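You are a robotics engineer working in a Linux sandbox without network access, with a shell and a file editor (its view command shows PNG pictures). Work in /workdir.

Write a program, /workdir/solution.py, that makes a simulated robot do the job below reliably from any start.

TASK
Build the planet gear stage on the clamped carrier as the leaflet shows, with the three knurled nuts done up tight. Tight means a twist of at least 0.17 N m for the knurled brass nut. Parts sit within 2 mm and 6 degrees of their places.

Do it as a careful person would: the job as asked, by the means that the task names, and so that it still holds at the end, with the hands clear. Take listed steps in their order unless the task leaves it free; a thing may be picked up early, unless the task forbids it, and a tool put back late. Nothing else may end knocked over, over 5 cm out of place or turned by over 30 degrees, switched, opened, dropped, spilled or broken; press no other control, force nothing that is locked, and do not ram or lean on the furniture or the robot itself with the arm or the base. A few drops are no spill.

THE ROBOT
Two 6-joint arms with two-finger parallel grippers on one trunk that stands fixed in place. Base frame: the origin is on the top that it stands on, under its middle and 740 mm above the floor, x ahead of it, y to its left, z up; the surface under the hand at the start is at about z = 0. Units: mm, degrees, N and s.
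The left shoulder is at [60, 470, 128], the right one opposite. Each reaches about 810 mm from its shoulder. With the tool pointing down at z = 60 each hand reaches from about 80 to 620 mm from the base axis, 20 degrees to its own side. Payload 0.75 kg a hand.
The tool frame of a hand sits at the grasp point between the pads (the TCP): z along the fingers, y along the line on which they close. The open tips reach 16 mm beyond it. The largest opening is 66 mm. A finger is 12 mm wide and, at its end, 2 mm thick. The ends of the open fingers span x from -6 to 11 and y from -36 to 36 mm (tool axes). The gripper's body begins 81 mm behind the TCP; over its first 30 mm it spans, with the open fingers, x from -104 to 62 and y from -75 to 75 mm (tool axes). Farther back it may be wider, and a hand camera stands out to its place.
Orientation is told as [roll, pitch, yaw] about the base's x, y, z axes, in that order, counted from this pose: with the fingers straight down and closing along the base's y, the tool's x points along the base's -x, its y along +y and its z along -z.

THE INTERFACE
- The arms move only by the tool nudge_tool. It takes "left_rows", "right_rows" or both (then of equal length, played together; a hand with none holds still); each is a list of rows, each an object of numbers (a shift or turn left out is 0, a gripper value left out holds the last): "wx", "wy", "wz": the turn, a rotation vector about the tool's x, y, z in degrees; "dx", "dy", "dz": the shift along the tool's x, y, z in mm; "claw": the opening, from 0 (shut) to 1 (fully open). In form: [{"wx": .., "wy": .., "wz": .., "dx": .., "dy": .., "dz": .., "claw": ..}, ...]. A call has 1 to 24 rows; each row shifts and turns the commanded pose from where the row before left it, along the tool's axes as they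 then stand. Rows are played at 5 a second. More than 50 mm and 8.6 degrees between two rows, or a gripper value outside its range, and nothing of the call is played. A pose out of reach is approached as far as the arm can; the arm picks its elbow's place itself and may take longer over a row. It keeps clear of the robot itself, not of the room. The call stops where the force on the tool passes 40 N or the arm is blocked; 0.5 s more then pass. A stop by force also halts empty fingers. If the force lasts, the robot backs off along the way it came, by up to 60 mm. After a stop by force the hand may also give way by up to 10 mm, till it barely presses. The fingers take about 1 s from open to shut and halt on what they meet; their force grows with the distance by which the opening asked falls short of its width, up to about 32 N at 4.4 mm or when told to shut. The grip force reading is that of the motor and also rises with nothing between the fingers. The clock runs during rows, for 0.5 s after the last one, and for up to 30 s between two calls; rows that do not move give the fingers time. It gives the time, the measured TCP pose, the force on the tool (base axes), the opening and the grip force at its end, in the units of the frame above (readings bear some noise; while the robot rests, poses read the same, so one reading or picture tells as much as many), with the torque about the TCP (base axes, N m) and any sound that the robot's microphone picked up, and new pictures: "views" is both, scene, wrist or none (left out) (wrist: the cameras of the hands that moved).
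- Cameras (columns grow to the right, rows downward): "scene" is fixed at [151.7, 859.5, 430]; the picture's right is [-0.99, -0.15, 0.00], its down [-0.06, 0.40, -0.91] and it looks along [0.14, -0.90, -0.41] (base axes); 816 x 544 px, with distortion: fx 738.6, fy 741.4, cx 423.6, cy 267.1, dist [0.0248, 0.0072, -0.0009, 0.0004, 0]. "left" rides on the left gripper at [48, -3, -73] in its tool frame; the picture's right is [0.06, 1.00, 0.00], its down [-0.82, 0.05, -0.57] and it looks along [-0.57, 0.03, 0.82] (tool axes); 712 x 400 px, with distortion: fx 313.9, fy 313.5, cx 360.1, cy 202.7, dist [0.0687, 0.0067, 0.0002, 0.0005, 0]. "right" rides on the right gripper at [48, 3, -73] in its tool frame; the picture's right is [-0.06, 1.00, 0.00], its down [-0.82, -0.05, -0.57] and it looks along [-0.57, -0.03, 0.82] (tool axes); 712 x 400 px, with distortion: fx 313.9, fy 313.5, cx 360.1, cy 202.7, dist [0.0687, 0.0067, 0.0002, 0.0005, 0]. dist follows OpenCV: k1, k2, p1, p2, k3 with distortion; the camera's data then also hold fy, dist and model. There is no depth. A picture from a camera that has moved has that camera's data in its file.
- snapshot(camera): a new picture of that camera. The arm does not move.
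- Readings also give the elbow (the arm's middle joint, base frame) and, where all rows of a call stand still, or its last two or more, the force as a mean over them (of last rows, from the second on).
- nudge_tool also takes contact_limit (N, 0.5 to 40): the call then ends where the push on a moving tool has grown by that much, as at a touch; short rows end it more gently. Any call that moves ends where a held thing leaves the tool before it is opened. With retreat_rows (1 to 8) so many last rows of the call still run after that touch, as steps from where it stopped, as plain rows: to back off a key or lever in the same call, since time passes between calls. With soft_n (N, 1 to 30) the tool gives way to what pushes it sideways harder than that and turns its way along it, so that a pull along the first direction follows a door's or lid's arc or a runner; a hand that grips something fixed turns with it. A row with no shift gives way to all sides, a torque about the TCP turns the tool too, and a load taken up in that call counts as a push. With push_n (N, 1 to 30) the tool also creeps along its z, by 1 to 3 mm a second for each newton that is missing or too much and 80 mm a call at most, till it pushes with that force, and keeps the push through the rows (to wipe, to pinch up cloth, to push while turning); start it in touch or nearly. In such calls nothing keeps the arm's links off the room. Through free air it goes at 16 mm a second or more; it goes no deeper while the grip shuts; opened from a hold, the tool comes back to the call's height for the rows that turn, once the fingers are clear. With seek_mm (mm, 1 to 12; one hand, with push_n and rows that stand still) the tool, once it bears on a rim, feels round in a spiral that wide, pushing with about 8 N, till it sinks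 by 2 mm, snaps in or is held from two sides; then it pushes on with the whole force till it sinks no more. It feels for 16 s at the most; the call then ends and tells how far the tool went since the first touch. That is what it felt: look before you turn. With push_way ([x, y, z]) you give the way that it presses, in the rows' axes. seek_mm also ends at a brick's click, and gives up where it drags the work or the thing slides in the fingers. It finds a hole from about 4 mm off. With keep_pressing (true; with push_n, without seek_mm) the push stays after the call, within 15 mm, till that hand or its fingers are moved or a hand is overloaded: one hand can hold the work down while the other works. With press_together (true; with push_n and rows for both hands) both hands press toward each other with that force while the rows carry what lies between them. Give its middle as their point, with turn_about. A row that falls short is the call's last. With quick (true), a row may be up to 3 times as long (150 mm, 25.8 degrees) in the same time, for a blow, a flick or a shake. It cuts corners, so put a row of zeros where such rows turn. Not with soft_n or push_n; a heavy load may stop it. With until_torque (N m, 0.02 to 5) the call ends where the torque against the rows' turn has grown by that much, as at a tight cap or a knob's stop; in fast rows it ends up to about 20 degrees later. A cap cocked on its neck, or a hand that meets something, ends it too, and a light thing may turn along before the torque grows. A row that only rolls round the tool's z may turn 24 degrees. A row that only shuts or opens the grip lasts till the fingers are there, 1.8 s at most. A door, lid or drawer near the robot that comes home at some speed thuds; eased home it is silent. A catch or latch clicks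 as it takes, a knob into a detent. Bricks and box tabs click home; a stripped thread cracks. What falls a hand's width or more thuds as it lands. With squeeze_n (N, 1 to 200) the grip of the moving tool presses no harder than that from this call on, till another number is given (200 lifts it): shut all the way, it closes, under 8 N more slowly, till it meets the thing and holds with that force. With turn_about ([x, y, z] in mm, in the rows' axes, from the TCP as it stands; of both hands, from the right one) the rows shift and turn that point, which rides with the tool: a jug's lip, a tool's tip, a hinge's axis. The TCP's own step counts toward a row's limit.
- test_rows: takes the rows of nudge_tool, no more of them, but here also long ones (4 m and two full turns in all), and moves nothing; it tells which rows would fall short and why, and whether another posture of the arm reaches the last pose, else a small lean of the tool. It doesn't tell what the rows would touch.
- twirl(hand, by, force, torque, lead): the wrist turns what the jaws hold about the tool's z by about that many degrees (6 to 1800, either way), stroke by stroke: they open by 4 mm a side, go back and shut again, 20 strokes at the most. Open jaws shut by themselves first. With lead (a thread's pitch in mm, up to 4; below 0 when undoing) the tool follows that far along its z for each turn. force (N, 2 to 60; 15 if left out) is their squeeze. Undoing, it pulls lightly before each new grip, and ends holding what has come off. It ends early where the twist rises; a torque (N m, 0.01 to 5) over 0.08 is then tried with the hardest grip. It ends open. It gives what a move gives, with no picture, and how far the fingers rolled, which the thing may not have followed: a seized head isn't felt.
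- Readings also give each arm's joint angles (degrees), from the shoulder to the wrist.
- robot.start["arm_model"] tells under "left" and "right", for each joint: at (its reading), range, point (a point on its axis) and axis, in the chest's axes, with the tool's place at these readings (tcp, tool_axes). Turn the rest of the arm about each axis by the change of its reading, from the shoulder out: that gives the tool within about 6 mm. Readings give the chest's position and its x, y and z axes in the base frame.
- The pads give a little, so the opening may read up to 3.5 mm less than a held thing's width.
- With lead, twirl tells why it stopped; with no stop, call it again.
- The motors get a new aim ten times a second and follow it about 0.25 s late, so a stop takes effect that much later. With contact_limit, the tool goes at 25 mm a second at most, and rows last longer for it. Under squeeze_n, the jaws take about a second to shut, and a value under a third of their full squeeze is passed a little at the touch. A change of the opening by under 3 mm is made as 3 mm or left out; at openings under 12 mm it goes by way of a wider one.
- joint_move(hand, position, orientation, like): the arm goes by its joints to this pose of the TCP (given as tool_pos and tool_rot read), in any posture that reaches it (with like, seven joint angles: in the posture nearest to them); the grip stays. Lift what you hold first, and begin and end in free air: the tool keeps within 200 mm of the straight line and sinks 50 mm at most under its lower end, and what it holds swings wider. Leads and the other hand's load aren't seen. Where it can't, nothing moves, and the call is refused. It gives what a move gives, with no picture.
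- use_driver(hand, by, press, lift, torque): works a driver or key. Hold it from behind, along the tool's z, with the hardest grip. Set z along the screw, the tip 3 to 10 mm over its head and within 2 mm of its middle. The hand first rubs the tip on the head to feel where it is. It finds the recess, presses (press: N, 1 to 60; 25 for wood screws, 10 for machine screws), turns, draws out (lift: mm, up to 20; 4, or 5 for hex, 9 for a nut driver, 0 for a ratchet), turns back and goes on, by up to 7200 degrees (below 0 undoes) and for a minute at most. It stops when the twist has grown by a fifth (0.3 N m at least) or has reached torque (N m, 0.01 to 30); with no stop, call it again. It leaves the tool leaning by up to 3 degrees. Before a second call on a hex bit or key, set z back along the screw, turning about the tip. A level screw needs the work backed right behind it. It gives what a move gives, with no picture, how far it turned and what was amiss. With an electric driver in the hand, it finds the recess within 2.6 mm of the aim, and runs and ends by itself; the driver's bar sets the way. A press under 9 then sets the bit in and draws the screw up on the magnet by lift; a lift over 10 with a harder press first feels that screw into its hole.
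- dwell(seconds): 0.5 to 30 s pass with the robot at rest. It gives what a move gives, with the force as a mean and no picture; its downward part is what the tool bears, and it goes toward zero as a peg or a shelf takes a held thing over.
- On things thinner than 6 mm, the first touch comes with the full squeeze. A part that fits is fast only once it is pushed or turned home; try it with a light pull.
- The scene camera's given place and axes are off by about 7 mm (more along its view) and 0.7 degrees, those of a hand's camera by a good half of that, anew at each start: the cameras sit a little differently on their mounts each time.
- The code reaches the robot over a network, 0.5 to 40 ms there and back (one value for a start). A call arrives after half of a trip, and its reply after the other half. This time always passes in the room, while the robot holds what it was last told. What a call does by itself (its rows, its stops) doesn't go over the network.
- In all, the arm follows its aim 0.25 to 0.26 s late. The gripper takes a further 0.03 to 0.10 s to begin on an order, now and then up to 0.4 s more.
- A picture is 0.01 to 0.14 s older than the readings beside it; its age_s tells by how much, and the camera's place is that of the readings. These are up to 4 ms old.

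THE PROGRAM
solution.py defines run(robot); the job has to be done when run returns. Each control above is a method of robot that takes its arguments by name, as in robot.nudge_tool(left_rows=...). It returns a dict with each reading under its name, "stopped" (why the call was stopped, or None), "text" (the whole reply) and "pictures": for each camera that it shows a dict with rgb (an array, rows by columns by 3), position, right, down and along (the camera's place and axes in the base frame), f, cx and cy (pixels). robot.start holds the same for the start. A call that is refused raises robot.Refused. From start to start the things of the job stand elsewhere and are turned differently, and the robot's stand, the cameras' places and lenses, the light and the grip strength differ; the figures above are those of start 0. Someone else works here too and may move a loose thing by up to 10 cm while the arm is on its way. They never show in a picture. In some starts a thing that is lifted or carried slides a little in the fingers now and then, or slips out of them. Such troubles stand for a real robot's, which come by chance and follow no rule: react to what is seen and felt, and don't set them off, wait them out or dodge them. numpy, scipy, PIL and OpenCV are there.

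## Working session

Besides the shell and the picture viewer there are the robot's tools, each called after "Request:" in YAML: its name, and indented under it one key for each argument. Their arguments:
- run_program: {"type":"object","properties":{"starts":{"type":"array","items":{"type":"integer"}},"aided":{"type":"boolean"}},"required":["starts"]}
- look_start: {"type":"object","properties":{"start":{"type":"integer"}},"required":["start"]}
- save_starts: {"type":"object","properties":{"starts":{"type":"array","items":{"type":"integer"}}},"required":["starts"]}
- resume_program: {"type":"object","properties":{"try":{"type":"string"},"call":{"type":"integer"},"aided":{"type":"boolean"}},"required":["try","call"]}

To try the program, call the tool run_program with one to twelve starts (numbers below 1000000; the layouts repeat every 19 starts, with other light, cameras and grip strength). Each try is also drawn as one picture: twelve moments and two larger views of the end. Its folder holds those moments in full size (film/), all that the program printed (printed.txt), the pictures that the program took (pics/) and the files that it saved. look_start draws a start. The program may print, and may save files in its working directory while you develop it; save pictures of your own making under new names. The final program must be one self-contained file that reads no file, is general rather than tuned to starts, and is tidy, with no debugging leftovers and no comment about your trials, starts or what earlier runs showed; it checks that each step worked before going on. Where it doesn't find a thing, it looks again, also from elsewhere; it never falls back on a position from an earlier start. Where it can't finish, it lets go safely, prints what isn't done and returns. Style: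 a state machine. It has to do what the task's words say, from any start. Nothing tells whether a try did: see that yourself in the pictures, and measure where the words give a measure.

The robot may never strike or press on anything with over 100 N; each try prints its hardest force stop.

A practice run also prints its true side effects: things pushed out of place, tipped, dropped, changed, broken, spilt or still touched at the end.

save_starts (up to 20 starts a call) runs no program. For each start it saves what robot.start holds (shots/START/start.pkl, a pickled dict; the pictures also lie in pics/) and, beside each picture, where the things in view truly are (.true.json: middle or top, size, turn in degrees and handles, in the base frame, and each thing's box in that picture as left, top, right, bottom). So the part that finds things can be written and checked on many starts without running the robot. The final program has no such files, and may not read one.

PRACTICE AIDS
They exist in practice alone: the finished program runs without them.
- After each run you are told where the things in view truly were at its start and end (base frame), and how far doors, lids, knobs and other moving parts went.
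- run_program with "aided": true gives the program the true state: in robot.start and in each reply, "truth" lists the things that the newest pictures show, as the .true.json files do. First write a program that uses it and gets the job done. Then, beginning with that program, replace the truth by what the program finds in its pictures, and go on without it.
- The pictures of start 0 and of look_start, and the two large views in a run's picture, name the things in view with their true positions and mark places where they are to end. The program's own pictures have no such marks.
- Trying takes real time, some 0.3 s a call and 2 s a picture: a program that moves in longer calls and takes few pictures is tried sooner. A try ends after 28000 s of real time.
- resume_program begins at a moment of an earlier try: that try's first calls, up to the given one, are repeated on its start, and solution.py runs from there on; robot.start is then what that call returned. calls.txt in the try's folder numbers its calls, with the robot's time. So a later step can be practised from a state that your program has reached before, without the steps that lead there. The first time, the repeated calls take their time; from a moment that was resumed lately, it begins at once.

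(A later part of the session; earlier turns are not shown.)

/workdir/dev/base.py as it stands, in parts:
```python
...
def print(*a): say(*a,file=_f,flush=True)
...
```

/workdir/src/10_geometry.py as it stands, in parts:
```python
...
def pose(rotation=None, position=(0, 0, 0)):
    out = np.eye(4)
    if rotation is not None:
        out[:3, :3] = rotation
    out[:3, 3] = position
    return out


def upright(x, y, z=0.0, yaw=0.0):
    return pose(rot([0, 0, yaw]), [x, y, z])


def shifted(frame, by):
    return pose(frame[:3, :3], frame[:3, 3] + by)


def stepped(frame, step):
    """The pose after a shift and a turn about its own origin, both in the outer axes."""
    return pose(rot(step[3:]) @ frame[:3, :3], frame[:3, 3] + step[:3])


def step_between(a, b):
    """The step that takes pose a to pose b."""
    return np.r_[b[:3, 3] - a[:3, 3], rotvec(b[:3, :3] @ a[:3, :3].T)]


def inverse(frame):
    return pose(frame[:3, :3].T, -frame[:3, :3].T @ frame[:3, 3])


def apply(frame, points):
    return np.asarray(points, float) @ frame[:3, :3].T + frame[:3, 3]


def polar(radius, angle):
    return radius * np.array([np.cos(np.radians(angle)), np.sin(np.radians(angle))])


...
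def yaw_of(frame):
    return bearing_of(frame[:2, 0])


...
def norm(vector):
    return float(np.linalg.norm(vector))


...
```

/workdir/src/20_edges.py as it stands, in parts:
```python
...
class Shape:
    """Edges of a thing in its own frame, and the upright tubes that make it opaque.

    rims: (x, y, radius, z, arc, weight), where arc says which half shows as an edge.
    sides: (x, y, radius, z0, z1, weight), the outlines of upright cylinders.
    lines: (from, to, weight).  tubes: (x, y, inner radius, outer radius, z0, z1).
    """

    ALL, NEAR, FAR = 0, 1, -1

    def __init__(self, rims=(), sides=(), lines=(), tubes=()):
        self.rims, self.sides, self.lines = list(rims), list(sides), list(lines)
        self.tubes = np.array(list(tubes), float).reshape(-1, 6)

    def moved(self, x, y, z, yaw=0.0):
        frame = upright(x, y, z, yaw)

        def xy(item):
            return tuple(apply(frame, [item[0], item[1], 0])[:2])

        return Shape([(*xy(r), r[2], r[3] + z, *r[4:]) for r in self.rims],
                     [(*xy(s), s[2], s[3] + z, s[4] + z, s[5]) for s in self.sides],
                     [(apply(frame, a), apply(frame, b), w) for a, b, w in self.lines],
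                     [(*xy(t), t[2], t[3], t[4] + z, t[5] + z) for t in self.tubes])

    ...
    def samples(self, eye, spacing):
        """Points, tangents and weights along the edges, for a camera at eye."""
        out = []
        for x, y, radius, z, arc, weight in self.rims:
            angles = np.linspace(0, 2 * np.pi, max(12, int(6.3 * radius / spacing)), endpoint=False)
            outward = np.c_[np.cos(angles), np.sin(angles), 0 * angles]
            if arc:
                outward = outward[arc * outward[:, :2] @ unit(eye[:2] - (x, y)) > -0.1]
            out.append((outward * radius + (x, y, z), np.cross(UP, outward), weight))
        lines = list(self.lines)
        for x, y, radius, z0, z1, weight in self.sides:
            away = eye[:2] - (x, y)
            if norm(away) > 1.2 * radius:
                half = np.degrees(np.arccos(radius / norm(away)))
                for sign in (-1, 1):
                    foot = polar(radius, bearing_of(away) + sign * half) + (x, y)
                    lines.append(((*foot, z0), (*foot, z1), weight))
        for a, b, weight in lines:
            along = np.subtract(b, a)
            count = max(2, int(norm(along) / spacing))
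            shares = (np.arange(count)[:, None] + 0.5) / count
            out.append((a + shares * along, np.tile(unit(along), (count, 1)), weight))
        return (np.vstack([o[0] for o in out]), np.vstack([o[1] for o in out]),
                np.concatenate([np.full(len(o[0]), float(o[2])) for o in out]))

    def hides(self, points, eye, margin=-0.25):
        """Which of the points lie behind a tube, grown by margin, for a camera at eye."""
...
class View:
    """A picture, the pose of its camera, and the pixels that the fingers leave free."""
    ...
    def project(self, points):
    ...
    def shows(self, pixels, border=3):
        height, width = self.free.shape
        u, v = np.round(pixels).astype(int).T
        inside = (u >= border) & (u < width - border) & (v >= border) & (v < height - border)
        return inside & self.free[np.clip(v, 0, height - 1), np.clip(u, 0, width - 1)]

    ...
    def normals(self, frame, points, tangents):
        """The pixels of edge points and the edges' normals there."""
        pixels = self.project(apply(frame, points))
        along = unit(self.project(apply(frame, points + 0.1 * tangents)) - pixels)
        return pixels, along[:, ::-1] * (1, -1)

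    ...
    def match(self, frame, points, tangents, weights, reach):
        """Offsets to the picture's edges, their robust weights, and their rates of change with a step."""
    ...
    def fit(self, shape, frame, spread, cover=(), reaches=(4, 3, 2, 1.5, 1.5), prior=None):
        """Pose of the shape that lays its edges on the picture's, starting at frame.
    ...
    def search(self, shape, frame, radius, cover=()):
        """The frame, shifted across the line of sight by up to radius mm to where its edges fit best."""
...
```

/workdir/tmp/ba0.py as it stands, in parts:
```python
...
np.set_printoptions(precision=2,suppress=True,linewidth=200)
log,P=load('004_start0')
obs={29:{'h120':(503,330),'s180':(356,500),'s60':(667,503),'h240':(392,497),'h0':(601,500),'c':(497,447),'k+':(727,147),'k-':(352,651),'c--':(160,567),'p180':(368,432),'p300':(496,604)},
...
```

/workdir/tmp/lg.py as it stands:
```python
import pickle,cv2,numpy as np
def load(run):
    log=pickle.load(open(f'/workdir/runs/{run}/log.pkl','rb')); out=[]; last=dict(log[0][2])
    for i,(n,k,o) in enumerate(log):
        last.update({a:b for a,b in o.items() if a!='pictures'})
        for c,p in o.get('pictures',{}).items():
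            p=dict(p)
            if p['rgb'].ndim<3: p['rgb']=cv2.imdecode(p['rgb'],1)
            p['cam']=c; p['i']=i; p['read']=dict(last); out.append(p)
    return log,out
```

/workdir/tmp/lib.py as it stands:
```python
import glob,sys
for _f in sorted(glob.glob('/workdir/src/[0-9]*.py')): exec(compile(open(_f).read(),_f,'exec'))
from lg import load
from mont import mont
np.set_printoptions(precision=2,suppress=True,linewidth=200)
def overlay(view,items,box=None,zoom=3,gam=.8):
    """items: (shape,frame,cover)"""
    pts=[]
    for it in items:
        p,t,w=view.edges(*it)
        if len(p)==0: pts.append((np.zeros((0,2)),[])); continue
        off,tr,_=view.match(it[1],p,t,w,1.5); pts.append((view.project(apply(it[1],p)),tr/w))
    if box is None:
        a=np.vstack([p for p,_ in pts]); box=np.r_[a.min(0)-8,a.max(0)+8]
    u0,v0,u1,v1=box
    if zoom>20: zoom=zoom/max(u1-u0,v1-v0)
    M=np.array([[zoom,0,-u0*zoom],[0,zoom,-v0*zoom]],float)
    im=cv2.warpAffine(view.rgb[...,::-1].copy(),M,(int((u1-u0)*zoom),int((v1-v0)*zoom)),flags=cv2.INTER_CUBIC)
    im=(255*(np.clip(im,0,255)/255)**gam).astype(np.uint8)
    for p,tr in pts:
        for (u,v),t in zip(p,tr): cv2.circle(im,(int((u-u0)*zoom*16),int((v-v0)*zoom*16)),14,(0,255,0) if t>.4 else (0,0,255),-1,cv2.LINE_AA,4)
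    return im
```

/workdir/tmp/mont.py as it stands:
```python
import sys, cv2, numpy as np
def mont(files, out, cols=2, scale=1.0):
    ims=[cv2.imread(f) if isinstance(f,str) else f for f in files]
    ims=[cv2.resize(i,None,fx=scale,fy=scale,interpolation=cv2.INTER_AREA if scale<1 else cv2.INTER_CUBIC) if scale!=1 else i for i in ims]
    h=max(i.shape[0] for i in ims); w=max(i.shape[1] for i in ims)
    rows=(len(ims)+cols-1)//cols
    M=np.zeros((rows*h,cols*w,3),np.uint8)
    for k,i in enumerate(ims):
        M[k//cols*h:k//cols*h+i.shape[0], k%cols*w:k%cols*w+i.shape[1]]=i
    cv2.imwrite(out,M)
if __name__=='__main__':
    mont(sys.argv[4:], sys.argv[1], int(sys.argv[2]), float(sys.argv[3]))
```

View /workdir/tmp/a.png

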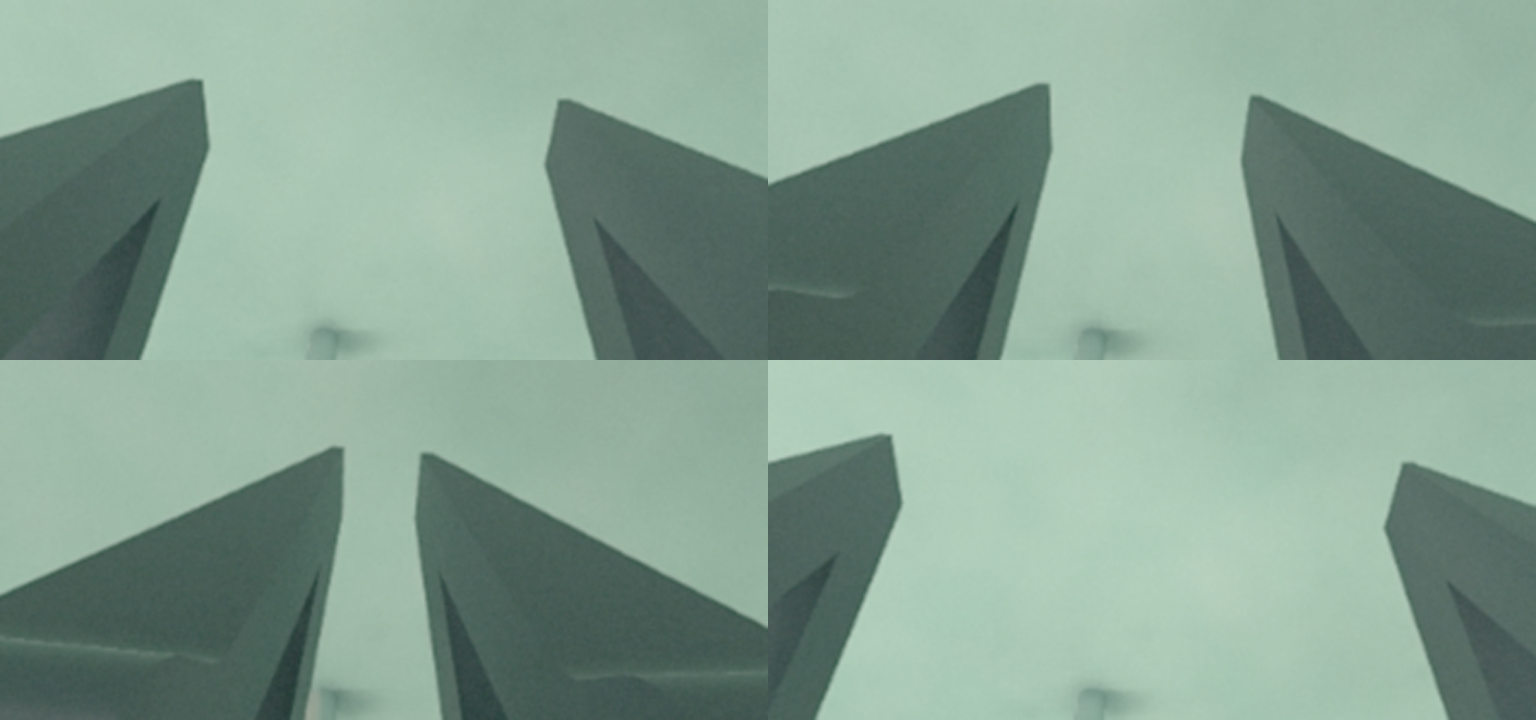

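```bash
cd /workdir && cat > tmp/bundle.py <<'E'
from lib import *
def toolpose(r,h): return pose(Rotation.from_euler('xyz',r[h+'_tool_rot'],degrees=True).as_matrix()@TOOL_DOWN,r[h+'_tool_pos'])
def bundle(fn,par,free,groups,reaches,verbose=True,psig=5.):
    """groups: list of dict(frame, prior, spread, views=[(view,arg)], cover); fn(par,arg)->Shape"""
    par=dict(par); n=len(free)
    for reach in reaches:
        H=np.eye(n)/psig**2; b=np.zeros(n); keep_=[]; tot=0; ss=0; W=0
        for g in groups:
            sp=np.asarray(g['spread'],float); A=np.diag(1/sp**2); a=A@step_between(g['frame'],g['prior']); B=np.zeros((6,n)); g['t']=g['w']=0
            for view,arg in g['views']:
                fr=g['frame']; shape=fn(par,arg); eye=apply(inverse(fr),view.eye); spc=3*norm(eye)/view.focal[0]
                pts,tan,w=shape.samples(eye,spc); world=apply(fr,pts)
                keep=view.shows(view.project(world))&~shape.hides(pts,eye)
                if keep.sum()<8: continue
                off,tr,rates=view.match(fr,pts[keep],tan[keep],w[keep],reach)
                px,nrm=view.normals(fr,pts[keep],tan[keep])
                Jp=np.zeros((keep.sum(),n))
                for j,k in enumerate(free):
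                    for eps in (1e-4,-1e-4):
                        p2=fn({**par,k:par[k]+eps},arg).samples(eye,spc)[0]
                        if len(p2)==len(pts): Jp[:,j]=((view.project(apply(fr,p2[keep]))-px)*nrm).sum(1)/eps; break
                t=tr*(1.5/reach)**2
                A+=rates.T*t@rates; a+=rates.T*t@off; B+=rates.T*t@Jp; H+=Jp.T*t@Jp; b+=Jp.T*t@off
                tot+=tr.sum(); ss+=(tr*off**2).sum(); W+=w[keep].sum(); g['t']+=tr.sum(); g['w']+=w[keep].sum()
            Ai=np.linalg.inv(A); H-=B.T@Ai@B; b-=B.T@Ai@a; keep_.append((Ai,a,B)); g['cov']=Ai
        d=np.linalg.solve(H,b) if n else np.zeros(0)
        for k,x in zip(free,d): par[k]+=x
        for g,(Ai,a,B) in zip(groups,keep_): g['frame']=stepped(g['frame'],Ai@(a-B@d))
    if verbose:
        sd=np.sqrt(np.diag(np.linalg.inv(H))) if n else []
        print('score %.2f rms %.2f'%(tot/W,np.sqrt(ss/tot)),' '.join('%s=%.3f(%.2f)'%(k,par[k],s) for k,s in zip(free,sd)))
    return par
E
cat > tmp/fing.py <<'E'
from bundle import *
import pickle
def fn(p,o):
    L=[]
    for s in (-1,1):
        y=o/2+p['g']; m=np.array([1,s,1])
        f=np.array([p['xf'],y,p['zt']]); b=np.array([p['xb'],y,p['zt']]); fo=f+[0,p['t'],0]
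        db=np.array([-p['sb'],p['gy'],-1]); df=np.array([p['sf'],p['so'],-1])
        L+=[((f+(b-f)*.1)*m,(f+(b-f)*.9)*m,2),((b+db*2)*m,(b+db*38)*m,1),((fo+df*2)*m,(fo+df*36)*m,1)]
    return Shape(lines=L)
par=dict(g=0.,xf=6.,xb=-6.,zt=16.,t=1.5,sb=.2,gy=0.,sf=.2,so=.6)
groups=[]
for s in (0,1,10,13):
    log,P=load(f'004_start{s}')
    for h in ('left','right'):
        V=[]
        for p in P[19:27]:
            if p['cam']!=h: continue
            v=View(p); 
            if not V: cam=inverse(toolpose(p['read'],h))@v.camera
            v.camera=cam; V.append((v,p['read'][h+'_opening']))
        groups.append(dict(frame=np.eye(4),prior=np.eye(4),spread=[2.5,2.5,2.5,.25,.25,.25],views=V,name=(s,h)))
if __name__=='__main__':
    g=groups[0]
    for v,o in g['views'][:1]:
        print(o,v.project([[6,-o/2,16],[-6,-o/2,16],[6,o/2,16],[-6,o/2,16]]))
    mont([overlay(v,[(fn(par,o),g['frame'])],(0,100,712,400),1) for g in groups[:2] for v,o in g['views'][::2]],'tmp/a.png',2)
E
rm -f tmp/a.png; python tmp/fing.py
```

```text
46.0 [[288.3  141.52]
 [291.06 175.69]
 [437.96 149.69]
 [430.49 182.8 ]]
```

View /workdir/tmp/a.png

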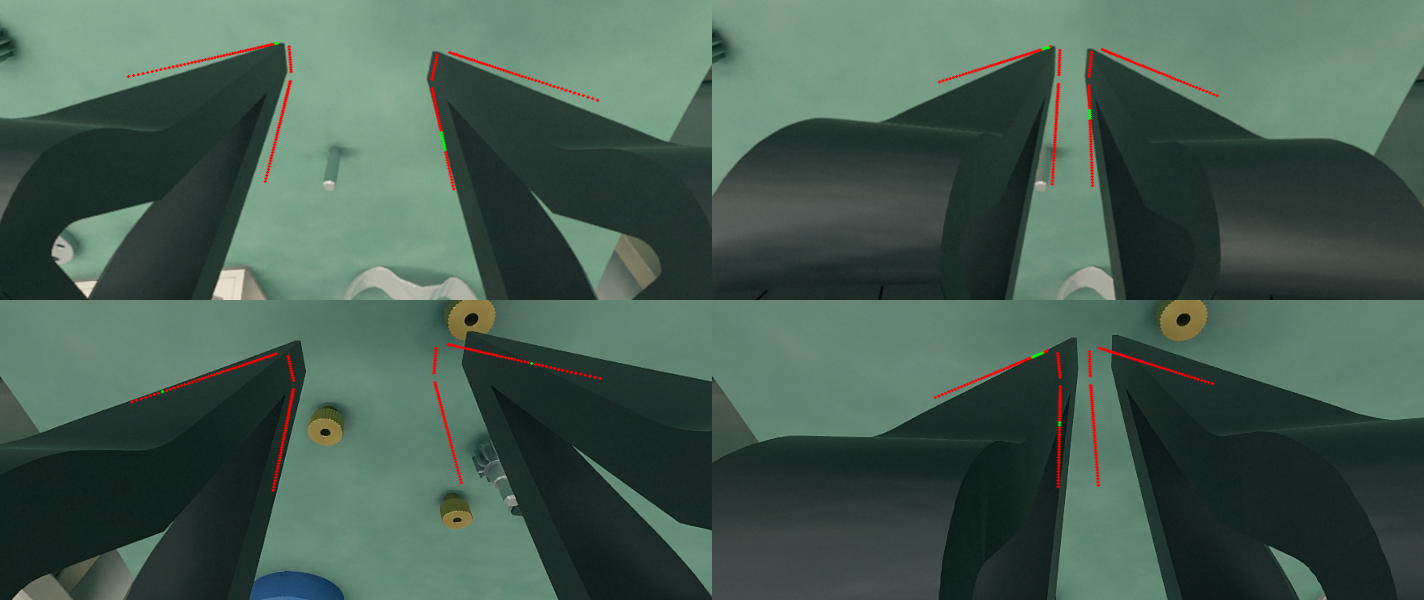

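```bash
cd /workdir && cat > tmp/fing2.py <<'E'
from fing import *
par.update(sf=.12,so=.5,sb=.15,gy=.03,xf=5.5,xb=-5.)
g=groups[0]
par=bundle(fn,par,['sf','so','sb','gy','xb'],[g],[14,14,12,10,8,8,6,6,4,4,3,3,2,2,1.5],psig=.3)
def init(g):
    v,o=g['views'][-1]; best=None
    for d in np.arange(-12,12.1,3):
        fr=v.search(fn(par,o),shifted(np.eye(4),v.camera[:3,2]*d),14)
        f=v.fit(fn(par,o),fr,[5,5,5,.25,.25,.25],reaches=(6,4,3,2,1.5),prior=np.eye(4))
        if best is None or f.score>best.score: best=f
    g['frame']=best.pose; return best.score
print([round(init(g),2) for g in groups])
par=bundle(fn,par,['sf','so','sb','gy','xb','g','t'],groups,[4,4,3,3,2,2,1.5,1.5,1.5],psig=1)
for s in range(19):
    st=pickle.load(open(f'shots/{s}/start.pkl','rb'))
    for h in ('left','right'):
        v=View(st['pictures'][h]); v.camera=inverse(toolpose(st,h))@v.camera
        g=dict(frame=np.eye(4),prior=np.eye(4),spread=[3,3,3,.25,.25,.25],views=[(v,st[h+'_opening'])],name=(s,h)); init(g); groups.append(g)
par=bundle(fn,par,['sf','so','sb','gy','xb','g','t'],groups,[3,2,2,1.5,1.5,1.5],psig=1)
for g in groups: print(g['name'],step_between(np.eye(4),g['frame']),'%.2f'%(g['t']/g['w']),g['views'][0][0].eye)
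S=np.array([step_between(np.eye(4),g['frame']) for g in groups[8:]]); print(S.mean(0),S.std(0),S[::2].mean(0),S[1::2].mean(0))
mont([overlay(v,[(fn(par,o),g['frame'])],(100,100,612,320),1.4) for g in groups[:2] for v,o in g['views'][::2]],'tmp/a.png',2)
E
rm -f tmp/a.png; time python tmp/fing2.py
```

```text
score 0.91 rms 0.13 sf=0.195(0.01) so=0.452(0.01) sb=0.359(0.01) gy=0.100(0.00) xb=-4.543(0.12)
[0.93, 0.89, 0.93, 0.91, 0.92, 0.96, 0.97, 0.93]
score 0.87 rms 0.15 sf=0.200(0.00) so=0.442(0.01) sb=0.363(0.00) gy=0.102(0.00) xb=-4.434(0.07) g=-0.045(0.02) t=1.801(0.18)
score 0.89 rms 0.13 sf=0.201(0.00) so=0.436(0.01) sb=0.362(0.00) gy=0.101(0.00) xb=-4.383(0.05) g=-0.039(0.01) t=1.961(0.15)
(0, 'left') [-0.4  -1.28  0.66  0.42 -0.    0.1 ] 0.91 [ 47.23  -3.61 -73.32]
(0, 'right') [ 6.55  5.99 -6.74 -0.58  0.04  0.11] 0.86 [ 47.64   2.24 -73.3 ]
(1, 'left') [11.5  -0.42 -8.35  0.36 -0.15 -0.22] 0.90 [ 47.98  -3.49 -73.56]
(1, 'right') [-2.79  2.51  8.93 -0.13  0.06 -0.17] 0.82 [ 47.51   1.75 -71.99]
(10, 'left') [ 2.21  1.14  0.83 -0.01 -0.42  0.34] 0.92 [ 47.22  -2.93 -73.43]
(10, 'right') [-1.69 -1.26  1.92  0.39 -0.08 -0.28] 0.90 [ 47.04   2.22 -73.05]
(13, 'left') [-0.58 -0.75  1.28 -0.21 -0.05  0.01] 0.86 [ 47.41  -3.59 -73.5 ]
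(13, 'right') [ 6.44 -0.17 -3.31 -0.24  0.38  0.29] 0.81 [ 47.58   2.02 -73.24]
(0, 'left') [-0.24 -1.04  0.66  0.37  0.05  0.07] 0.91 [ 47.32  -3.32 -73.34]
(0, 'right') [ 6.07  6.01 -6.63 -0.58  0.07  0.16] 0.90 [ 47.05   2.28 -73.04]
(1, 'left') [11.46 -0.47 -7.98  0.27 -0.06 -0.24] 0.92 [ 47.93  -3.57 -73.24]
(1, 'right') [-2.94  2.79  8.98 -0.14  0.03 -0.21] 0.88 [ 47.35   2.04 -71.71]
(2, 'left') [ 4.8  -2.15  1.98 -0.12  0.28  0.02] 0.92 [ 48.35  -3.45 -73.55]
(2, 'right') [ 5.74 -2.05 -9.4   0.01  0.09 -0.37] 0.92 [ 48.43   2.27 -73.11]
(3, 'left') [ 5.19  4.88  0.26  0.17  0.17 -0.13] 0.96 [ 48.42  -2.93 -73.43]
(3, 'right') [ 0.24 -4.04  2.58 -0.19  0.1   0.06] 0.95 [ 48.69   2.58 -73.03]
(4, 'left') [ 1.06 -4.47 -3.27 -0.16  0.13  0.6 ] 0.86 [ 48.15  -3.32 -73.35]
(4, 'right') [ 5.19  0.37 -1.41  0.05 -0.21 -0.43] 0.94 [ 48.35   2.26 -73.03]
(5, 'left') [ 4.78 -2.04  1.84  0.05  0.18  0.21] 0.94 [ 48.06  -2.18 -73.53]
(5, 'right') [ 8.05 -2.33 -0.5   0.13  0.4   0.09] 0.88 [ 48.05   3.72 -73.36]
(6, 'left') [ 3.35  0.15 -3.02  0.14 -0.05  0.06] 0.93 [ 48.02  -3.25 -73.63]
(6, 'right') [ 4.31  0.2   6.49 -0.13  0.05 -0.13] 0.93 [ 48.52   1.9  -73.1 ]
(7, 'left') [ 0.39  3.56  1.39 -0.1   0.21  0.39] 0.90 [ 48.23  -3.57 -73.73]
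(7, 'right') [-0.23 -1.34 -2.17  0.09 -0.21 -0.48] 0.92 [ 48.06   2.08 -73.33]
(8, 'left') [-1.77  2.7  -3.26  0.09 -0.21  0.03] 0.92 [ 47.92  -3.75 -73.84]
(8, 'right') [ 3.91  1.39 -0.18 -0.23  0.08 -0.21] 0.92 [ 47.95   1.83 -73.33]
(9, 'left') [ 0.32  0.46  5.79  0.29 -0.02 -0.27] 0.94 [ 47.13  -3.46 -73.54]
(9, 'right') [ 1.31  1.23  2.55  0.11  0.35 -0.1 ] 0.84 [ 47.15   2.03 -72.94]
(10, 'left') [ 2.38  0.93  0.94 -0.06 -0.28  0.39] 0.87 [ 47.35  -3.08 -73.34]
(10, 'right') [-1.83 -1.26  1.63  0.28 -0.08 -0.31] 0.93 [ 46.89   2.29 -73.16]
(11, 'left') [ 2.82  3.75  0.47 -0.06 -0.44 -0.11] 0.89 [ 47.23  -2.06 -73.72]
(11, 'right') [ 1.69  3.33  4.31 -0.24 -0.19 -0.25] 0.87 [ 47.15   3.64 -73.07]
(12, 'left') [ 2.73  0.14 -2.1   0.31 -0.17  0.09] 0.88 [ 47.03  -3.26 -73.44]
(12, 'right') [ 2.92  2.75  1.47  0.17 -0.   -0.05] 0.90 [ 47.35   2.68 -73.24]
(13, 'left') [-0.48 -0.54  1.35 -0.07  0.03  0.07] 0.95 [ 47.43  -3.47 -73.54]
(13, 'right') [ 6.38 -0.31 -3.31 -0.31  0.26  0.28] 0.88 [ 47.55   1.93 -73.14]
(14, 'left') [3.85 1.53 1.17 0.37 0.08 0.07] 0.92 [ 48.04  -2.31 -73.51]
(14, 'right') [ 2.63  5.03  0.57  0.08  0.06 -0.67] 0.93 [ 47.99   3.97 -73.02]
(15, 'left') [ 5.87  1.34 -4.31 -0.08  0.01  0.46] 0.92 [ 47.55  -3.65 -73.56]
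(15, 'right') [10.18 -1.39 -4.79 -0.09  0.11  0.01] 0.95 [ 47.72   1.66 -73.21]
(16, 'left') [-2.25  1.04  1.47  0.14 -0.11 -0.02] 0.92 [ 47.05  -3.32 -73.46]
(16, 'right') [ 5.67  2.14 -3.97 -0.19 -0.17  0.01] 0.92 [ 46.84   2.13 -73.03]
(17, 'left') [ 4.24 -0.44 -6.35  0.38 -0.07  0.34] 0.88 [ 46.83  -2.63 -73.84]
(17, 'right') [ 0.91  1.63  3.67  0.01  0.35 -0.1 ] 0.93 [ 46.92   2.98 -72.93]
(18, 'left') [ 4.23 -1.53 -1.91  0.51 -0.03 -0.32] 0.91 [ 47.25  -2.89 -73.46]
(18, 'right') [-1.27 -0.87  0.74 -0.07 -0.18 -0.01] 0.92 [ 46.86   2.82 -73.34]
[ 2.94  0.55 -0.38  0.03  0.02 -0.03] [3.28 2.39 3.87 0.22 0.18 0.27] [ 2.78  0.41 -0.78  0.13 -0.02  0.09] [ 3.1   0.7   0.03 -0.06  0.05 -0.14]
real	0m17.750s
user	0m16.594s
sys	0m1.283s
```

View /workdir/tmp/a.png

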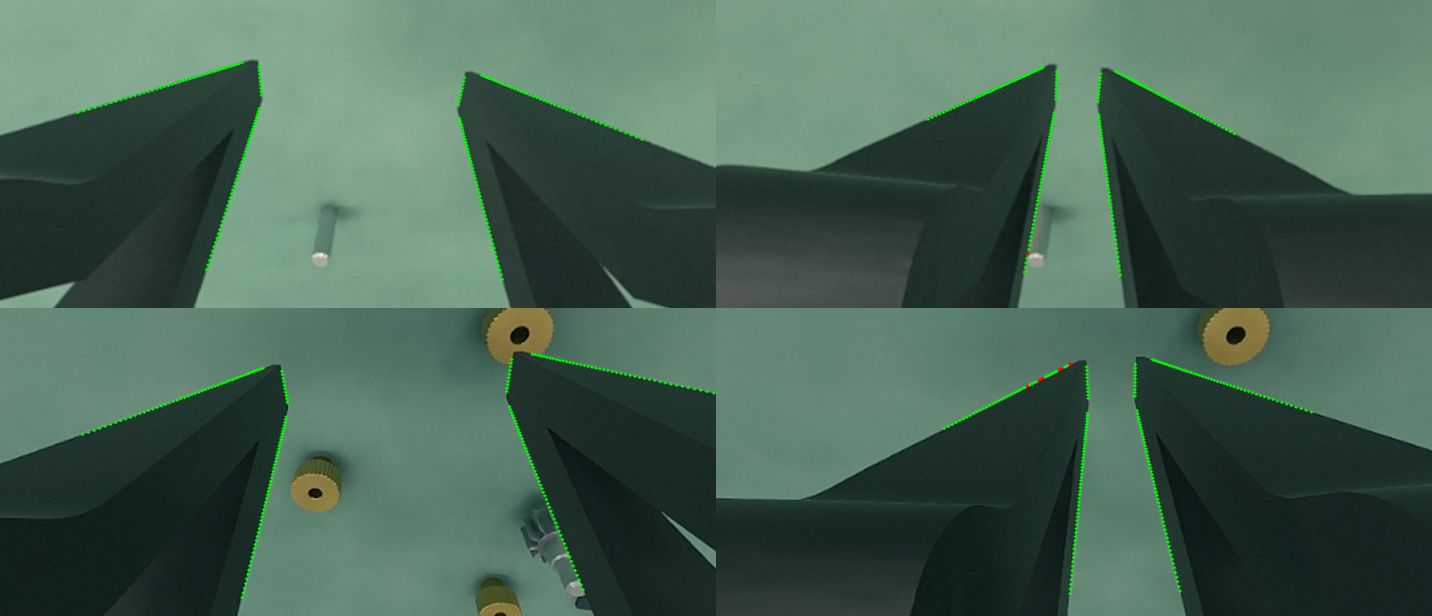

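```bash
cd /workdir
rm -f tmp/a.png && cat > tmp/v1.py <<'E'
from lib import *
log,P=load('004_start0')
g=lambda im:(255*(im[...,::-1]/255.)**.6).astype(np.uint8)
mont([g(P[45]['rgb'][:300,60:560]),g(P[27]['rgb'][160:340,280:500]).repeat(1,0)],'tmp/a.png',1,1.0)
a=cv2.resize(g(P[45]['rgb'][:300,60:560]),None,fx=2.6,fy=2.6,interpolation=cv2.INTER_CUBIC)
b=cv2.resize(g(P[30]['rgb'][:270,220:712]),None,fx=2.6,fy=2.6,interpolation=cv2.INTER_CUBIC)
cv2.imwrite('tmp/a.png',np.vstack([a[:,:1270],b[:,:1270]]))
E
python tmp/v1.py
```

```text
(no output)
```

View /workdir/tmp/a.png

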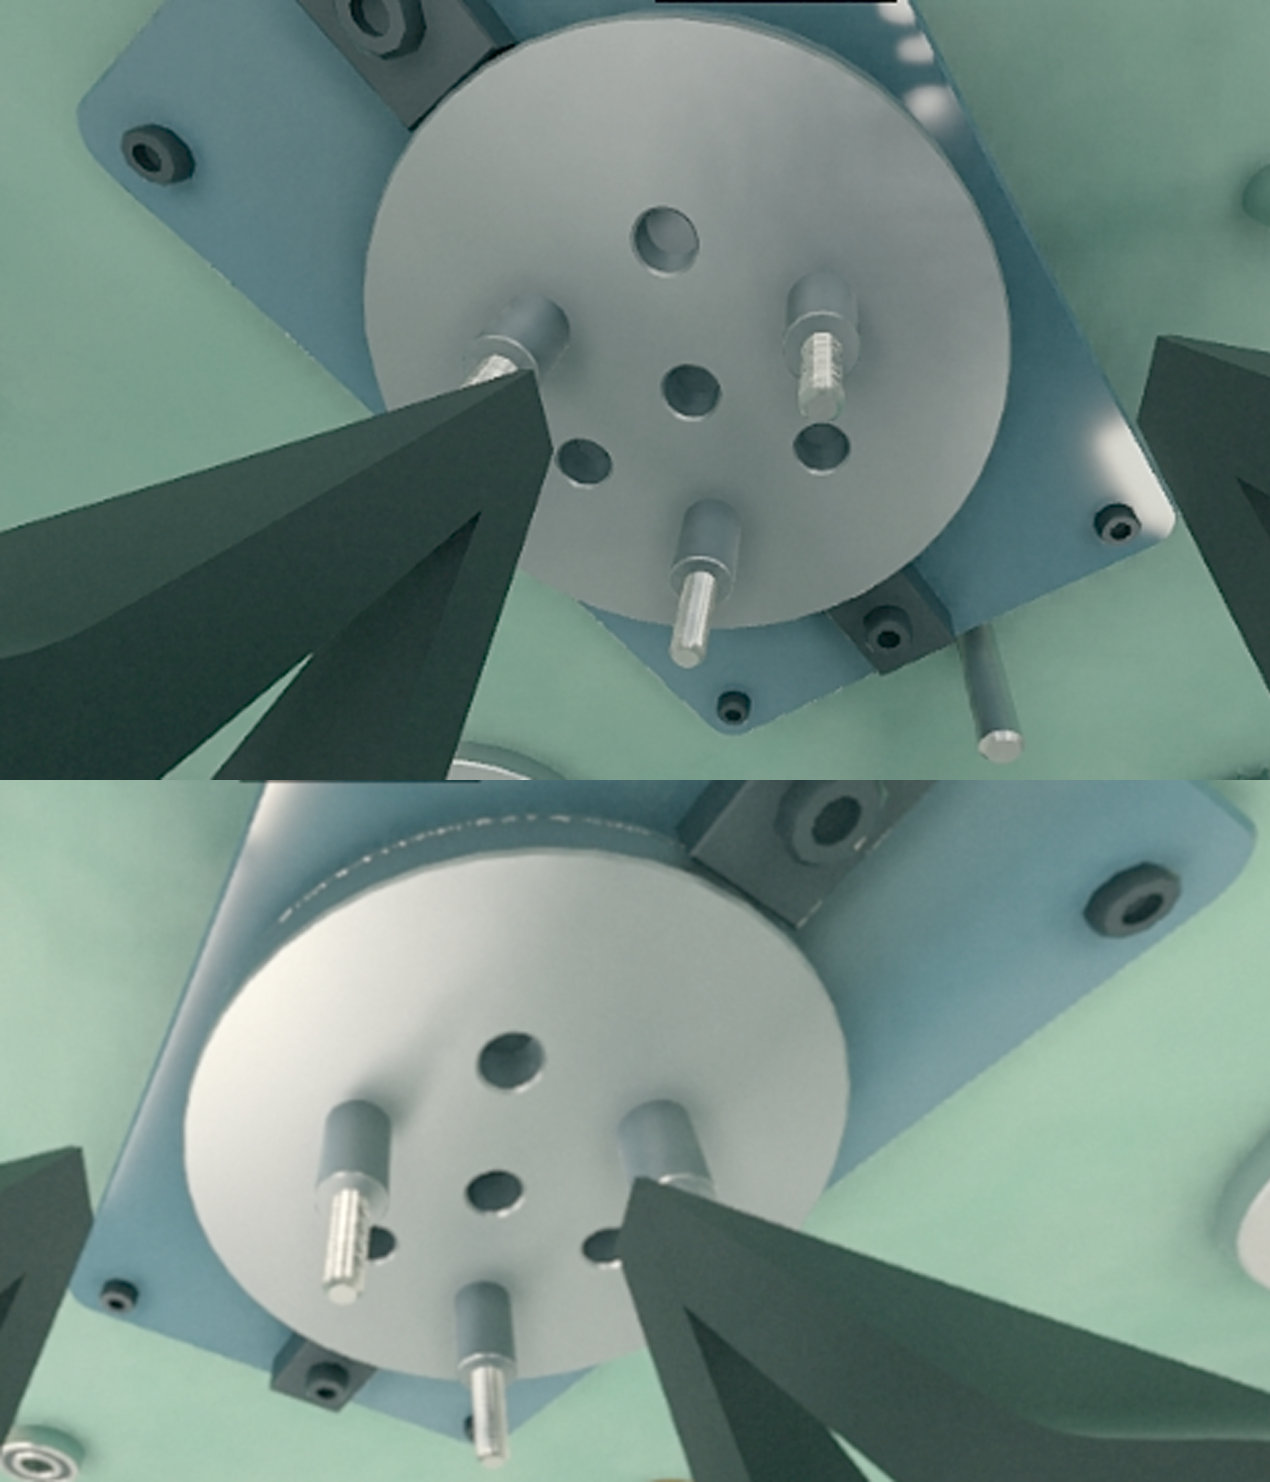

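```bash
cd /workdir && python - <<'E'
import re
s=open('src/20_edges.py').read()
s=s.replace("""    lines: (from, to, weight).  tubes: (x, y, inner radius, outer radius, z0, z1).
""","""    lines: (from, to, facing, weight), seen only from the side that facing points to.
    tubes: (x, y, inner radius, outer radius, z0, z1).
""")
s=s.replace("""[(apply(frame, a), apply(frame, b), w) for a, b, w in self.lines],""","""[(apply(frame, a), apply(frame, b), frame[:3, :3] @ n, w) for a, b, n, w in self.lines],""")
s=s.replace("""        lines = list(self.lines)
""","""        lines = [(a, b, weight) for a, b, facing, weight in self.lines if np.dot(facing, eye - a) >= 0]
""")
open('src/20_edges.py','w').write(s)
E
cat > src/30_fingers.py <<'E'
# ---------------------------------------------------------------- the fingers (tool axes)

FULL_OPENING = 66.0
TIP = 16.0                                  # how far the fingertips reach beyond the TCP
TIP_FRONT, TIP_BACK = 8.4, -1.45            # where a fingertip's end lies along x
FRONT_EDGE = np.array([0.201, 0.436, -1.0])
BACK_EDGE = np.array([-0.362, 0.101, -1.0])


def finger_corners(opening):
    """Outer front, inner front and inner back corner of the fingertip on the +y side."""
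    y = opening / 2 - 0.04
    return np.array([[TIP_FRONT, y + 1.96, TIP], [TIP_FRONT, y, TIP], [TIP_BACK, y, TIP]])


def finger_shape(opening):
    outer, front, back = finger_corners(opening)
    edges = [(front - (1, 0, 0), back + (1, 0, 0), 2), (back + 2 * BACK_EDGE, back + 38 * BACK_EDGE, 1),
             (outer + 2 * FRONT_EDGE, outer + 36 * FRONT_EDGE, 1)]
    return Shape(lines=[(a * (1, side, 1), b * (1, side, 1), np.zeros(3), weight)
                        for side in (-1, 1) for a, b, weight in edges])


def blank_fingers(view, tool, opening):
    """Marks the pixels of the view that the fingers cover."""
    outer, front, back = finger_corners(opening)
    root = outer + 43 * FRONT_EDGE
    outline = np.vstack([np.linspace(root + (0, 75, 0), root, 6), np.linspace(root, outer, 6), [front],
                         np.linspace(back, back + 75 * BACK_EDGE, 8)])
    covered = np.zeros(view.free.shape, np.uint8)
    for side in (-1, 1):
        pixels = view.project(apply(tool, outline * (1, side, 1)))
        pixels = np.vstack([pixels, [pixels[-1, 0], 1000], [pixels[0, 0], 1000]])
        cv2.fillPoly(covered, [np.round(pixels).astype(np.int32)], 1)
    view.free &= cv2.dilate(covered, np.ones((7, 7), np.uint8)) == 0


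def camera_mount(view, tool, opening):
    """The camera's true pose in the tool's axes, from the fingers in its picture, and the fit's score."""
    shape = finger_shape(opening)
    fits = [view.fit(shape, view.search(shape, shifted(tool, depth * view.camera[:3, 2]), 14),
                     [5, 5, 5, 0.25, 0.25, 0.25], reaches=(6, 4, 3, 2, 1.5, 1.5), prior=tool)
            for depth in np.arange(-18, 19, 3)]
    best = max(fits, key=lambda fit: fit.score)
    return inverse(best.pose) @ view.camera, best.score


E
cat > tmp/data.py <<'E'
from bundle import *
import pickle,os
def views(run,idx=None):
    """views with true mounts (camera = read tool @ mount), fingers masked"""
    log,P=load(run); st=log[0][2]; M={}; G={}
    for h in ('left','right'):
        v=View(st['pictures'][h]); t=toolpose(st,h); G[h]=inverse(t)@v.camera; M[h],sc=camera_mount(v,t,st[h+'_opening'])
    out=[]
    for i,p in enumerate(P):
        h=p['cam']
        if h=='scene' or (idx is not None and i not in idx): continue
        v=View(p); v.tool=toolpose(p['read'],h); v.mount=M[h]; v.camera=v.tool@M[h]; v.h=h; v.k=i; v.q=np.array(p['read'][h+'_joint angles'])[[0,1,3,4,5,6]]; v.i=p['i']; v.read=p['read']
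        blank_fingers(v,v.tool,p['read'][h+'_opening']); out.append(v)
    return out,log
E
cat > tmp/car.py <<'E'
from data import *
A,N,F=Shape.ALL,Shape.NEAR,Shape.FAR
def carrier(p,_=None):
    z=22.
    rims=[(0,0,p['Rn'],z+p['zRn'],N,1),(0,0,p['Rf'],z+p['zRf'],F,1),(0,0,p['rc'],z+p['zh'],A,1.5)]; sides=[]; lines=[]; tubes=[(0,0,0,p['Rf']-.3,8,z+min(p['zRn'],p['zRf']))]
    for a in (0,120,240):
        x,y=polar(27,a); rims.append((x,y,p['rh'],z+p['zh'],A,1.5))
        x,y=polar(p['Rs'],a+60)
        rims+=[(x,y,p['rp'],z,N,.7),(x,y,p['rpt'],z+p['zp'],A,.7),(x,y,p['rtt'],z+p['zt'],F,.7)]
        sides+=[(x,y,p['rp'],z+1,z+p['zp']-1,.7),(x,y,p['rt'],z+p['zp']+1,z+p['zt']-1,.7)]
        tubes+=[(x,y,0,min(p['rp'],p['rpt']),z,z+p['zp']),(x,y,0,min(p['rt'],p['rtt']),z,z+p['zt'])]
    bx,by=p['bx'],p['by']
    for s in (-1,1):
        for zz,f in ((p['zb'],-1),(p['z0'],1)):
            lines+=[((s*bx,-by+8,zz),(s*bx,by-8,zz),(s*f,0,0),.7),((-bx+8,s*by,zz),(-14,s*by,zz),(0,s*f,0),.7),((14,s*by,zz),(bx-8,s*by,zz),(0,s*f,0),.7)]
        for t in (-1,1):
            rims+=[(s*p['sx'],t*p['sy'],p['sr'],p['zs'],F,.7),(s*p['sx'],t*p['sy'],p['sr'],p['zs0'],N,.7)]
        tubes+=[(u,s*w,0,12,8,20) for u,w in ((0,60),(0,72),(0,80))]
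    return Shape(rims,sides,lines,tubes)
par=dict(Rn=55.,zRn=0.,Rf=55.,zRf=0.,rc=5.,rh=5.,zh=0.,Rs=29.,rp=5.5,rpt=5.5,zp=18.3,rt=3.,rtt=3.,zt=40.,bx=60.,by=88.,zb=8.,z0=0.,sx=51.5,sy=79.7,sr=5.,zs=12.5,zs0=8.)
if __name__=='__main__':
    V,log=views('004_start0',range(27,59))
    fr=upright(336,-30,0,1.7); G=[]
    for v in V:
        sh=carrier(par); best=None
        for dz in (-15,-5,5):
            f=v.fit(sh,v.search(sh,shifted(fr,[0,0,dz]),30),[10,10,10,3,3,3],reaches=(10,8,6,4,3,2))
            if best is None or f.score>best.score: best=f
        G.append(dict(frame=best.pose,prior=best.pose,spread=[10,10,10,3,3,3],views=[(v,None)])); print('%.2f'%best.score,end=' ')
    par=bundle(carrier,par,['Rn','Rf','bx','by','sx','sy'],G,[8,8,6,6,4,4])
    par=bundle(carrier,par,[k for k in par if k!='zh'],G,[4,4,3,3,2,2,1.5,1.5],psig=1)
    print(' '.join('%.2f'%(g['t']/g['w']) for g in G))
    pickle.dump(par,open('tmp/car.pkl','wb'))
    mont([overlay(G[k]['views'][0][0],[(carrier(par),G[k]['frame'])],(0,0,712,400),1.1) for k in (0,3,18,23)],'tmp/a.png',2)
E
rm -f tmp/a.png; time python tmp/car.py
```

```text
0.52 0.44 0.42 0.48 0.38 0.37 0.38 0.29 0.46 0.28 0.37 0.45 0.36 0.39 0.40 0.48 0.52 0.45 0.43 0.39 0.44 0.52 0.39 0.34 0.39 0.39 0.42 0.42 0.43 0.42 0.40 0.50 score 0.73 rms 0.52 Rn=57.430(0.06) Rf=57.601(0.07) bx=63.276(0.07) by=91.167(0.10) sx=53.854(0.14) sy=82.295(0.15)
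score 0.57 rms 0.26 Rn=57.447(0.04) zRn=-0.018(0.06) Rf=57.112(0.07) zRf=0.969(0.09) rc=5.254(0.02) rh=5.206(0.01) Rs=28.944(0.03) rp=5.771(0.02) rpt=5.789(0.03) zp=19.858(0.07) rt=2.973(0.02) rtt=2.727(0.08) zt=39.642(0.14) bx=63.122(0.06) by=91.010(0.08) zb=8.549(0.08) z0=-2.325(0.30) sx=53.949(0.12) sy=82.174(0.14) sr=4.938(0.12) zs=12.829(0.25) zs0=7.285(0.17)
0.61 0.59 0.61 0.52 0.51 0.50 0.57 0.48 0.55 0.50 0.57 0.60 0.59 0.57 0.58 0.64 0.67 0.60 0.58 0.59 0.59 0.58 0.57 0.55 0.56 0.52 0.58 0.54 0.59 0.57 0.58 0.66
real	0m29.650s
user	0m29.217s
sys	0m0.588s
```

View /workdir/tmp/a.png

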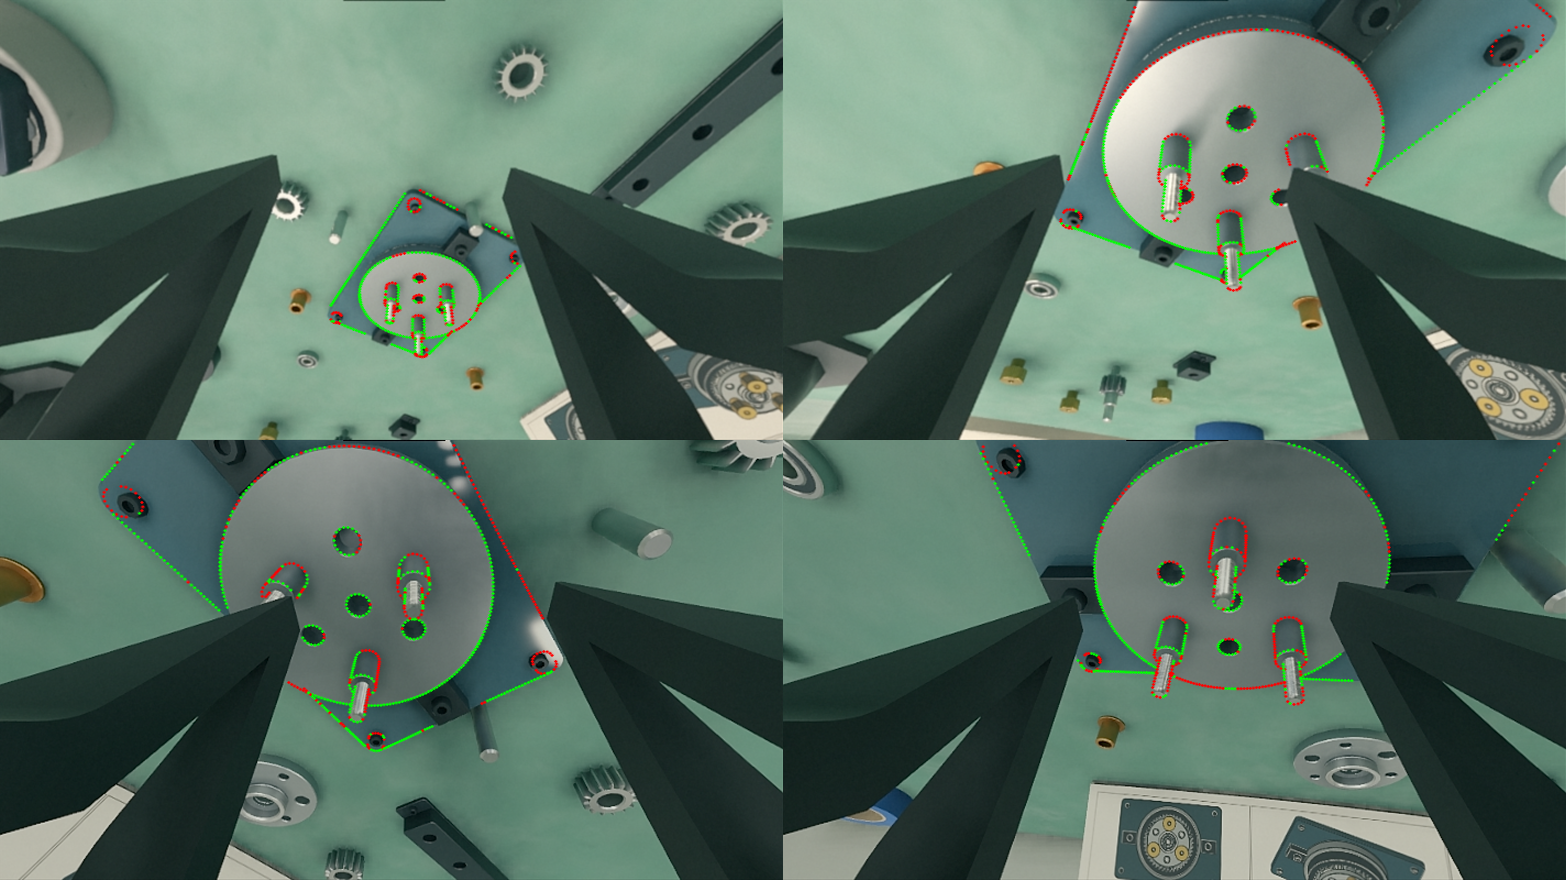

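```bash
cd /workdir && cat > tmp/car2.py <<'E'
from car import *
par=pickle.load(open('tmp/car.pkl','rb')); par.update(sx=52.5,sy=80.5,zRf=0,Rf=57.5,zs=12.,zs0=8.,sr=4.5,z0=0.,zp=19.)
G=[]
for run,xy,idx in (('004_start0',(336,-30),range(27,59)),('004_start10',(325,-12),range(27,59,2)),('004_start13',(320,-70),range(27,59,2))):
    V,log=views(run,idx); sh=carrier(par); fr=None
    for v in V:
        best=None
        cands=[shifted(upright(*xy,0,y),[0,0,dz]) for y in range(-24,25,8) for dz in (-15,0)] if fr is None else [shifted(fr,[0,0,dz]) for dz in (-20,-10,0,10)]
        for c in cands:
            f=v.fit(sh,v.search(sh,c,35),[10,10,10,3,3,3],reaches=(10,8,6,4,3,2))
            if best is None or f.score>best.score: best=f
        if fr is None: fr=upright(*best.pose[:2,3],0,yaw_of(best.pose)); print(run,fr[:2,3],yaw_of(fr))
        v.__dict__.pop('edge_maps',None); v.rgb=v.rgb.astype(np.uint8)
        print('%.2f'%best.score,end=' ')
        if best.score>.45: G.append(dict(frame=best.pose,prior=best.pose,spread=[10,10,10,3,3,3],views=[(v,None)],run=run))
par=bundle(carrier,par,[k for k in par if k!='zh'],G,[6,6,5,5,4,4,3,3,3,2,2,2,1.5,1.5,1.5],psig=1)
print(' '.join('%.2f'%(g['t']/g['w']) for g in G))
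pickle.dump(par,open('tmp/car2.pkl','wb')); pickle.dump([(g['run'],g['views'][0][0].k,g['frame']) for g in G],open('tmp/carfr.pkl','wb'))
for g in G: g['views'][0][0].rgb=g['views'][0][0].rgb.astype(np.float32) if g is G[3] or g is G[18] else None
mont([overlay(G[k]['views'][0][0],[(carrier(par),G[k]['frame'])],b,2.4) for k,b in ((3,(230,0,712,280)),(18,(70,0,552,300)))],'tmp/a.png',1)
E
rm -f tmp/a.png; time python tmp/car2.py
```

```text
004_start0 [351.26 -15.09] 1.7411603729754899
0.66 0.61 0.64 0.61 0.56 0.55 0.17 0.59 0.65 0.61 0.59 0.64 0.64 0.59 0.61 0.64 0.68 0.62 0.50 0.25 0.66 0.66 0.61 0.59 0.61 0.54 0.21 0.18 0.20 0.18 0.20 0.57 004_start10 [342.7  -21.25] -4.689321312256276
0.66 0.66 0.61 0.57 0.68 0.64 0.66 0.64 0.65 0.60 0.67 0.64 0.62 0.54 0.56 0.54 004_start13 [323.15 -37.29] -0.985801599978815
0.61 0.59 0.60 0.53 0.67 0.55 0.56 0.56 0.64 0.60 0.66 0.63 0.57 0.54 0.46 0.50 score 0.62 rms 0.24 Rn=57.272(0.26) zRn=0.319(0.35) Rf=57.060(0.26) zRf=0.847(0.35) rc=5.326(1.00) rh=5.277(1.00) Rs=28.909(0.13) rp=5.845(0.03) rpt=6.028(0.03) zp=20.052(0.35) rt=2.970(0.02) rtt=1.919(0.04) zt=40.468(0.37) bx=63.050(0.28) by=90.820(0.41) zb=8.499(0.36) z0=-1.548(0.44) sx=51.628(0.23) sy=79.473(0.35) sr=4.258(0.04) zs=12.222(0.36) zs0=9.052(0.37)
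0.72 0.65 0.64 0.59 0.56 0.53 0.63 0.72 0.55 0.61 0.60 0.63 0.62 0.63 0.71 0.75 0.61 0.58 0.63 0.70 0.64 0.58 0.63 0.60 0.69 0.74 0.64 0.63 0.57 0.77 0.65 0.65 0.64 0.70 0.61 0.66 0.67 0.64 0.57 0.57 0.57 0.70 0.56 0.59 0.53 0.68 0.54 0.53 0.55 0.66 0.62 0.64 0.62 0.65 0.59 0.61 0.57
real	1m8.890s
user	1m8.545s
sys	0m0.536s
```

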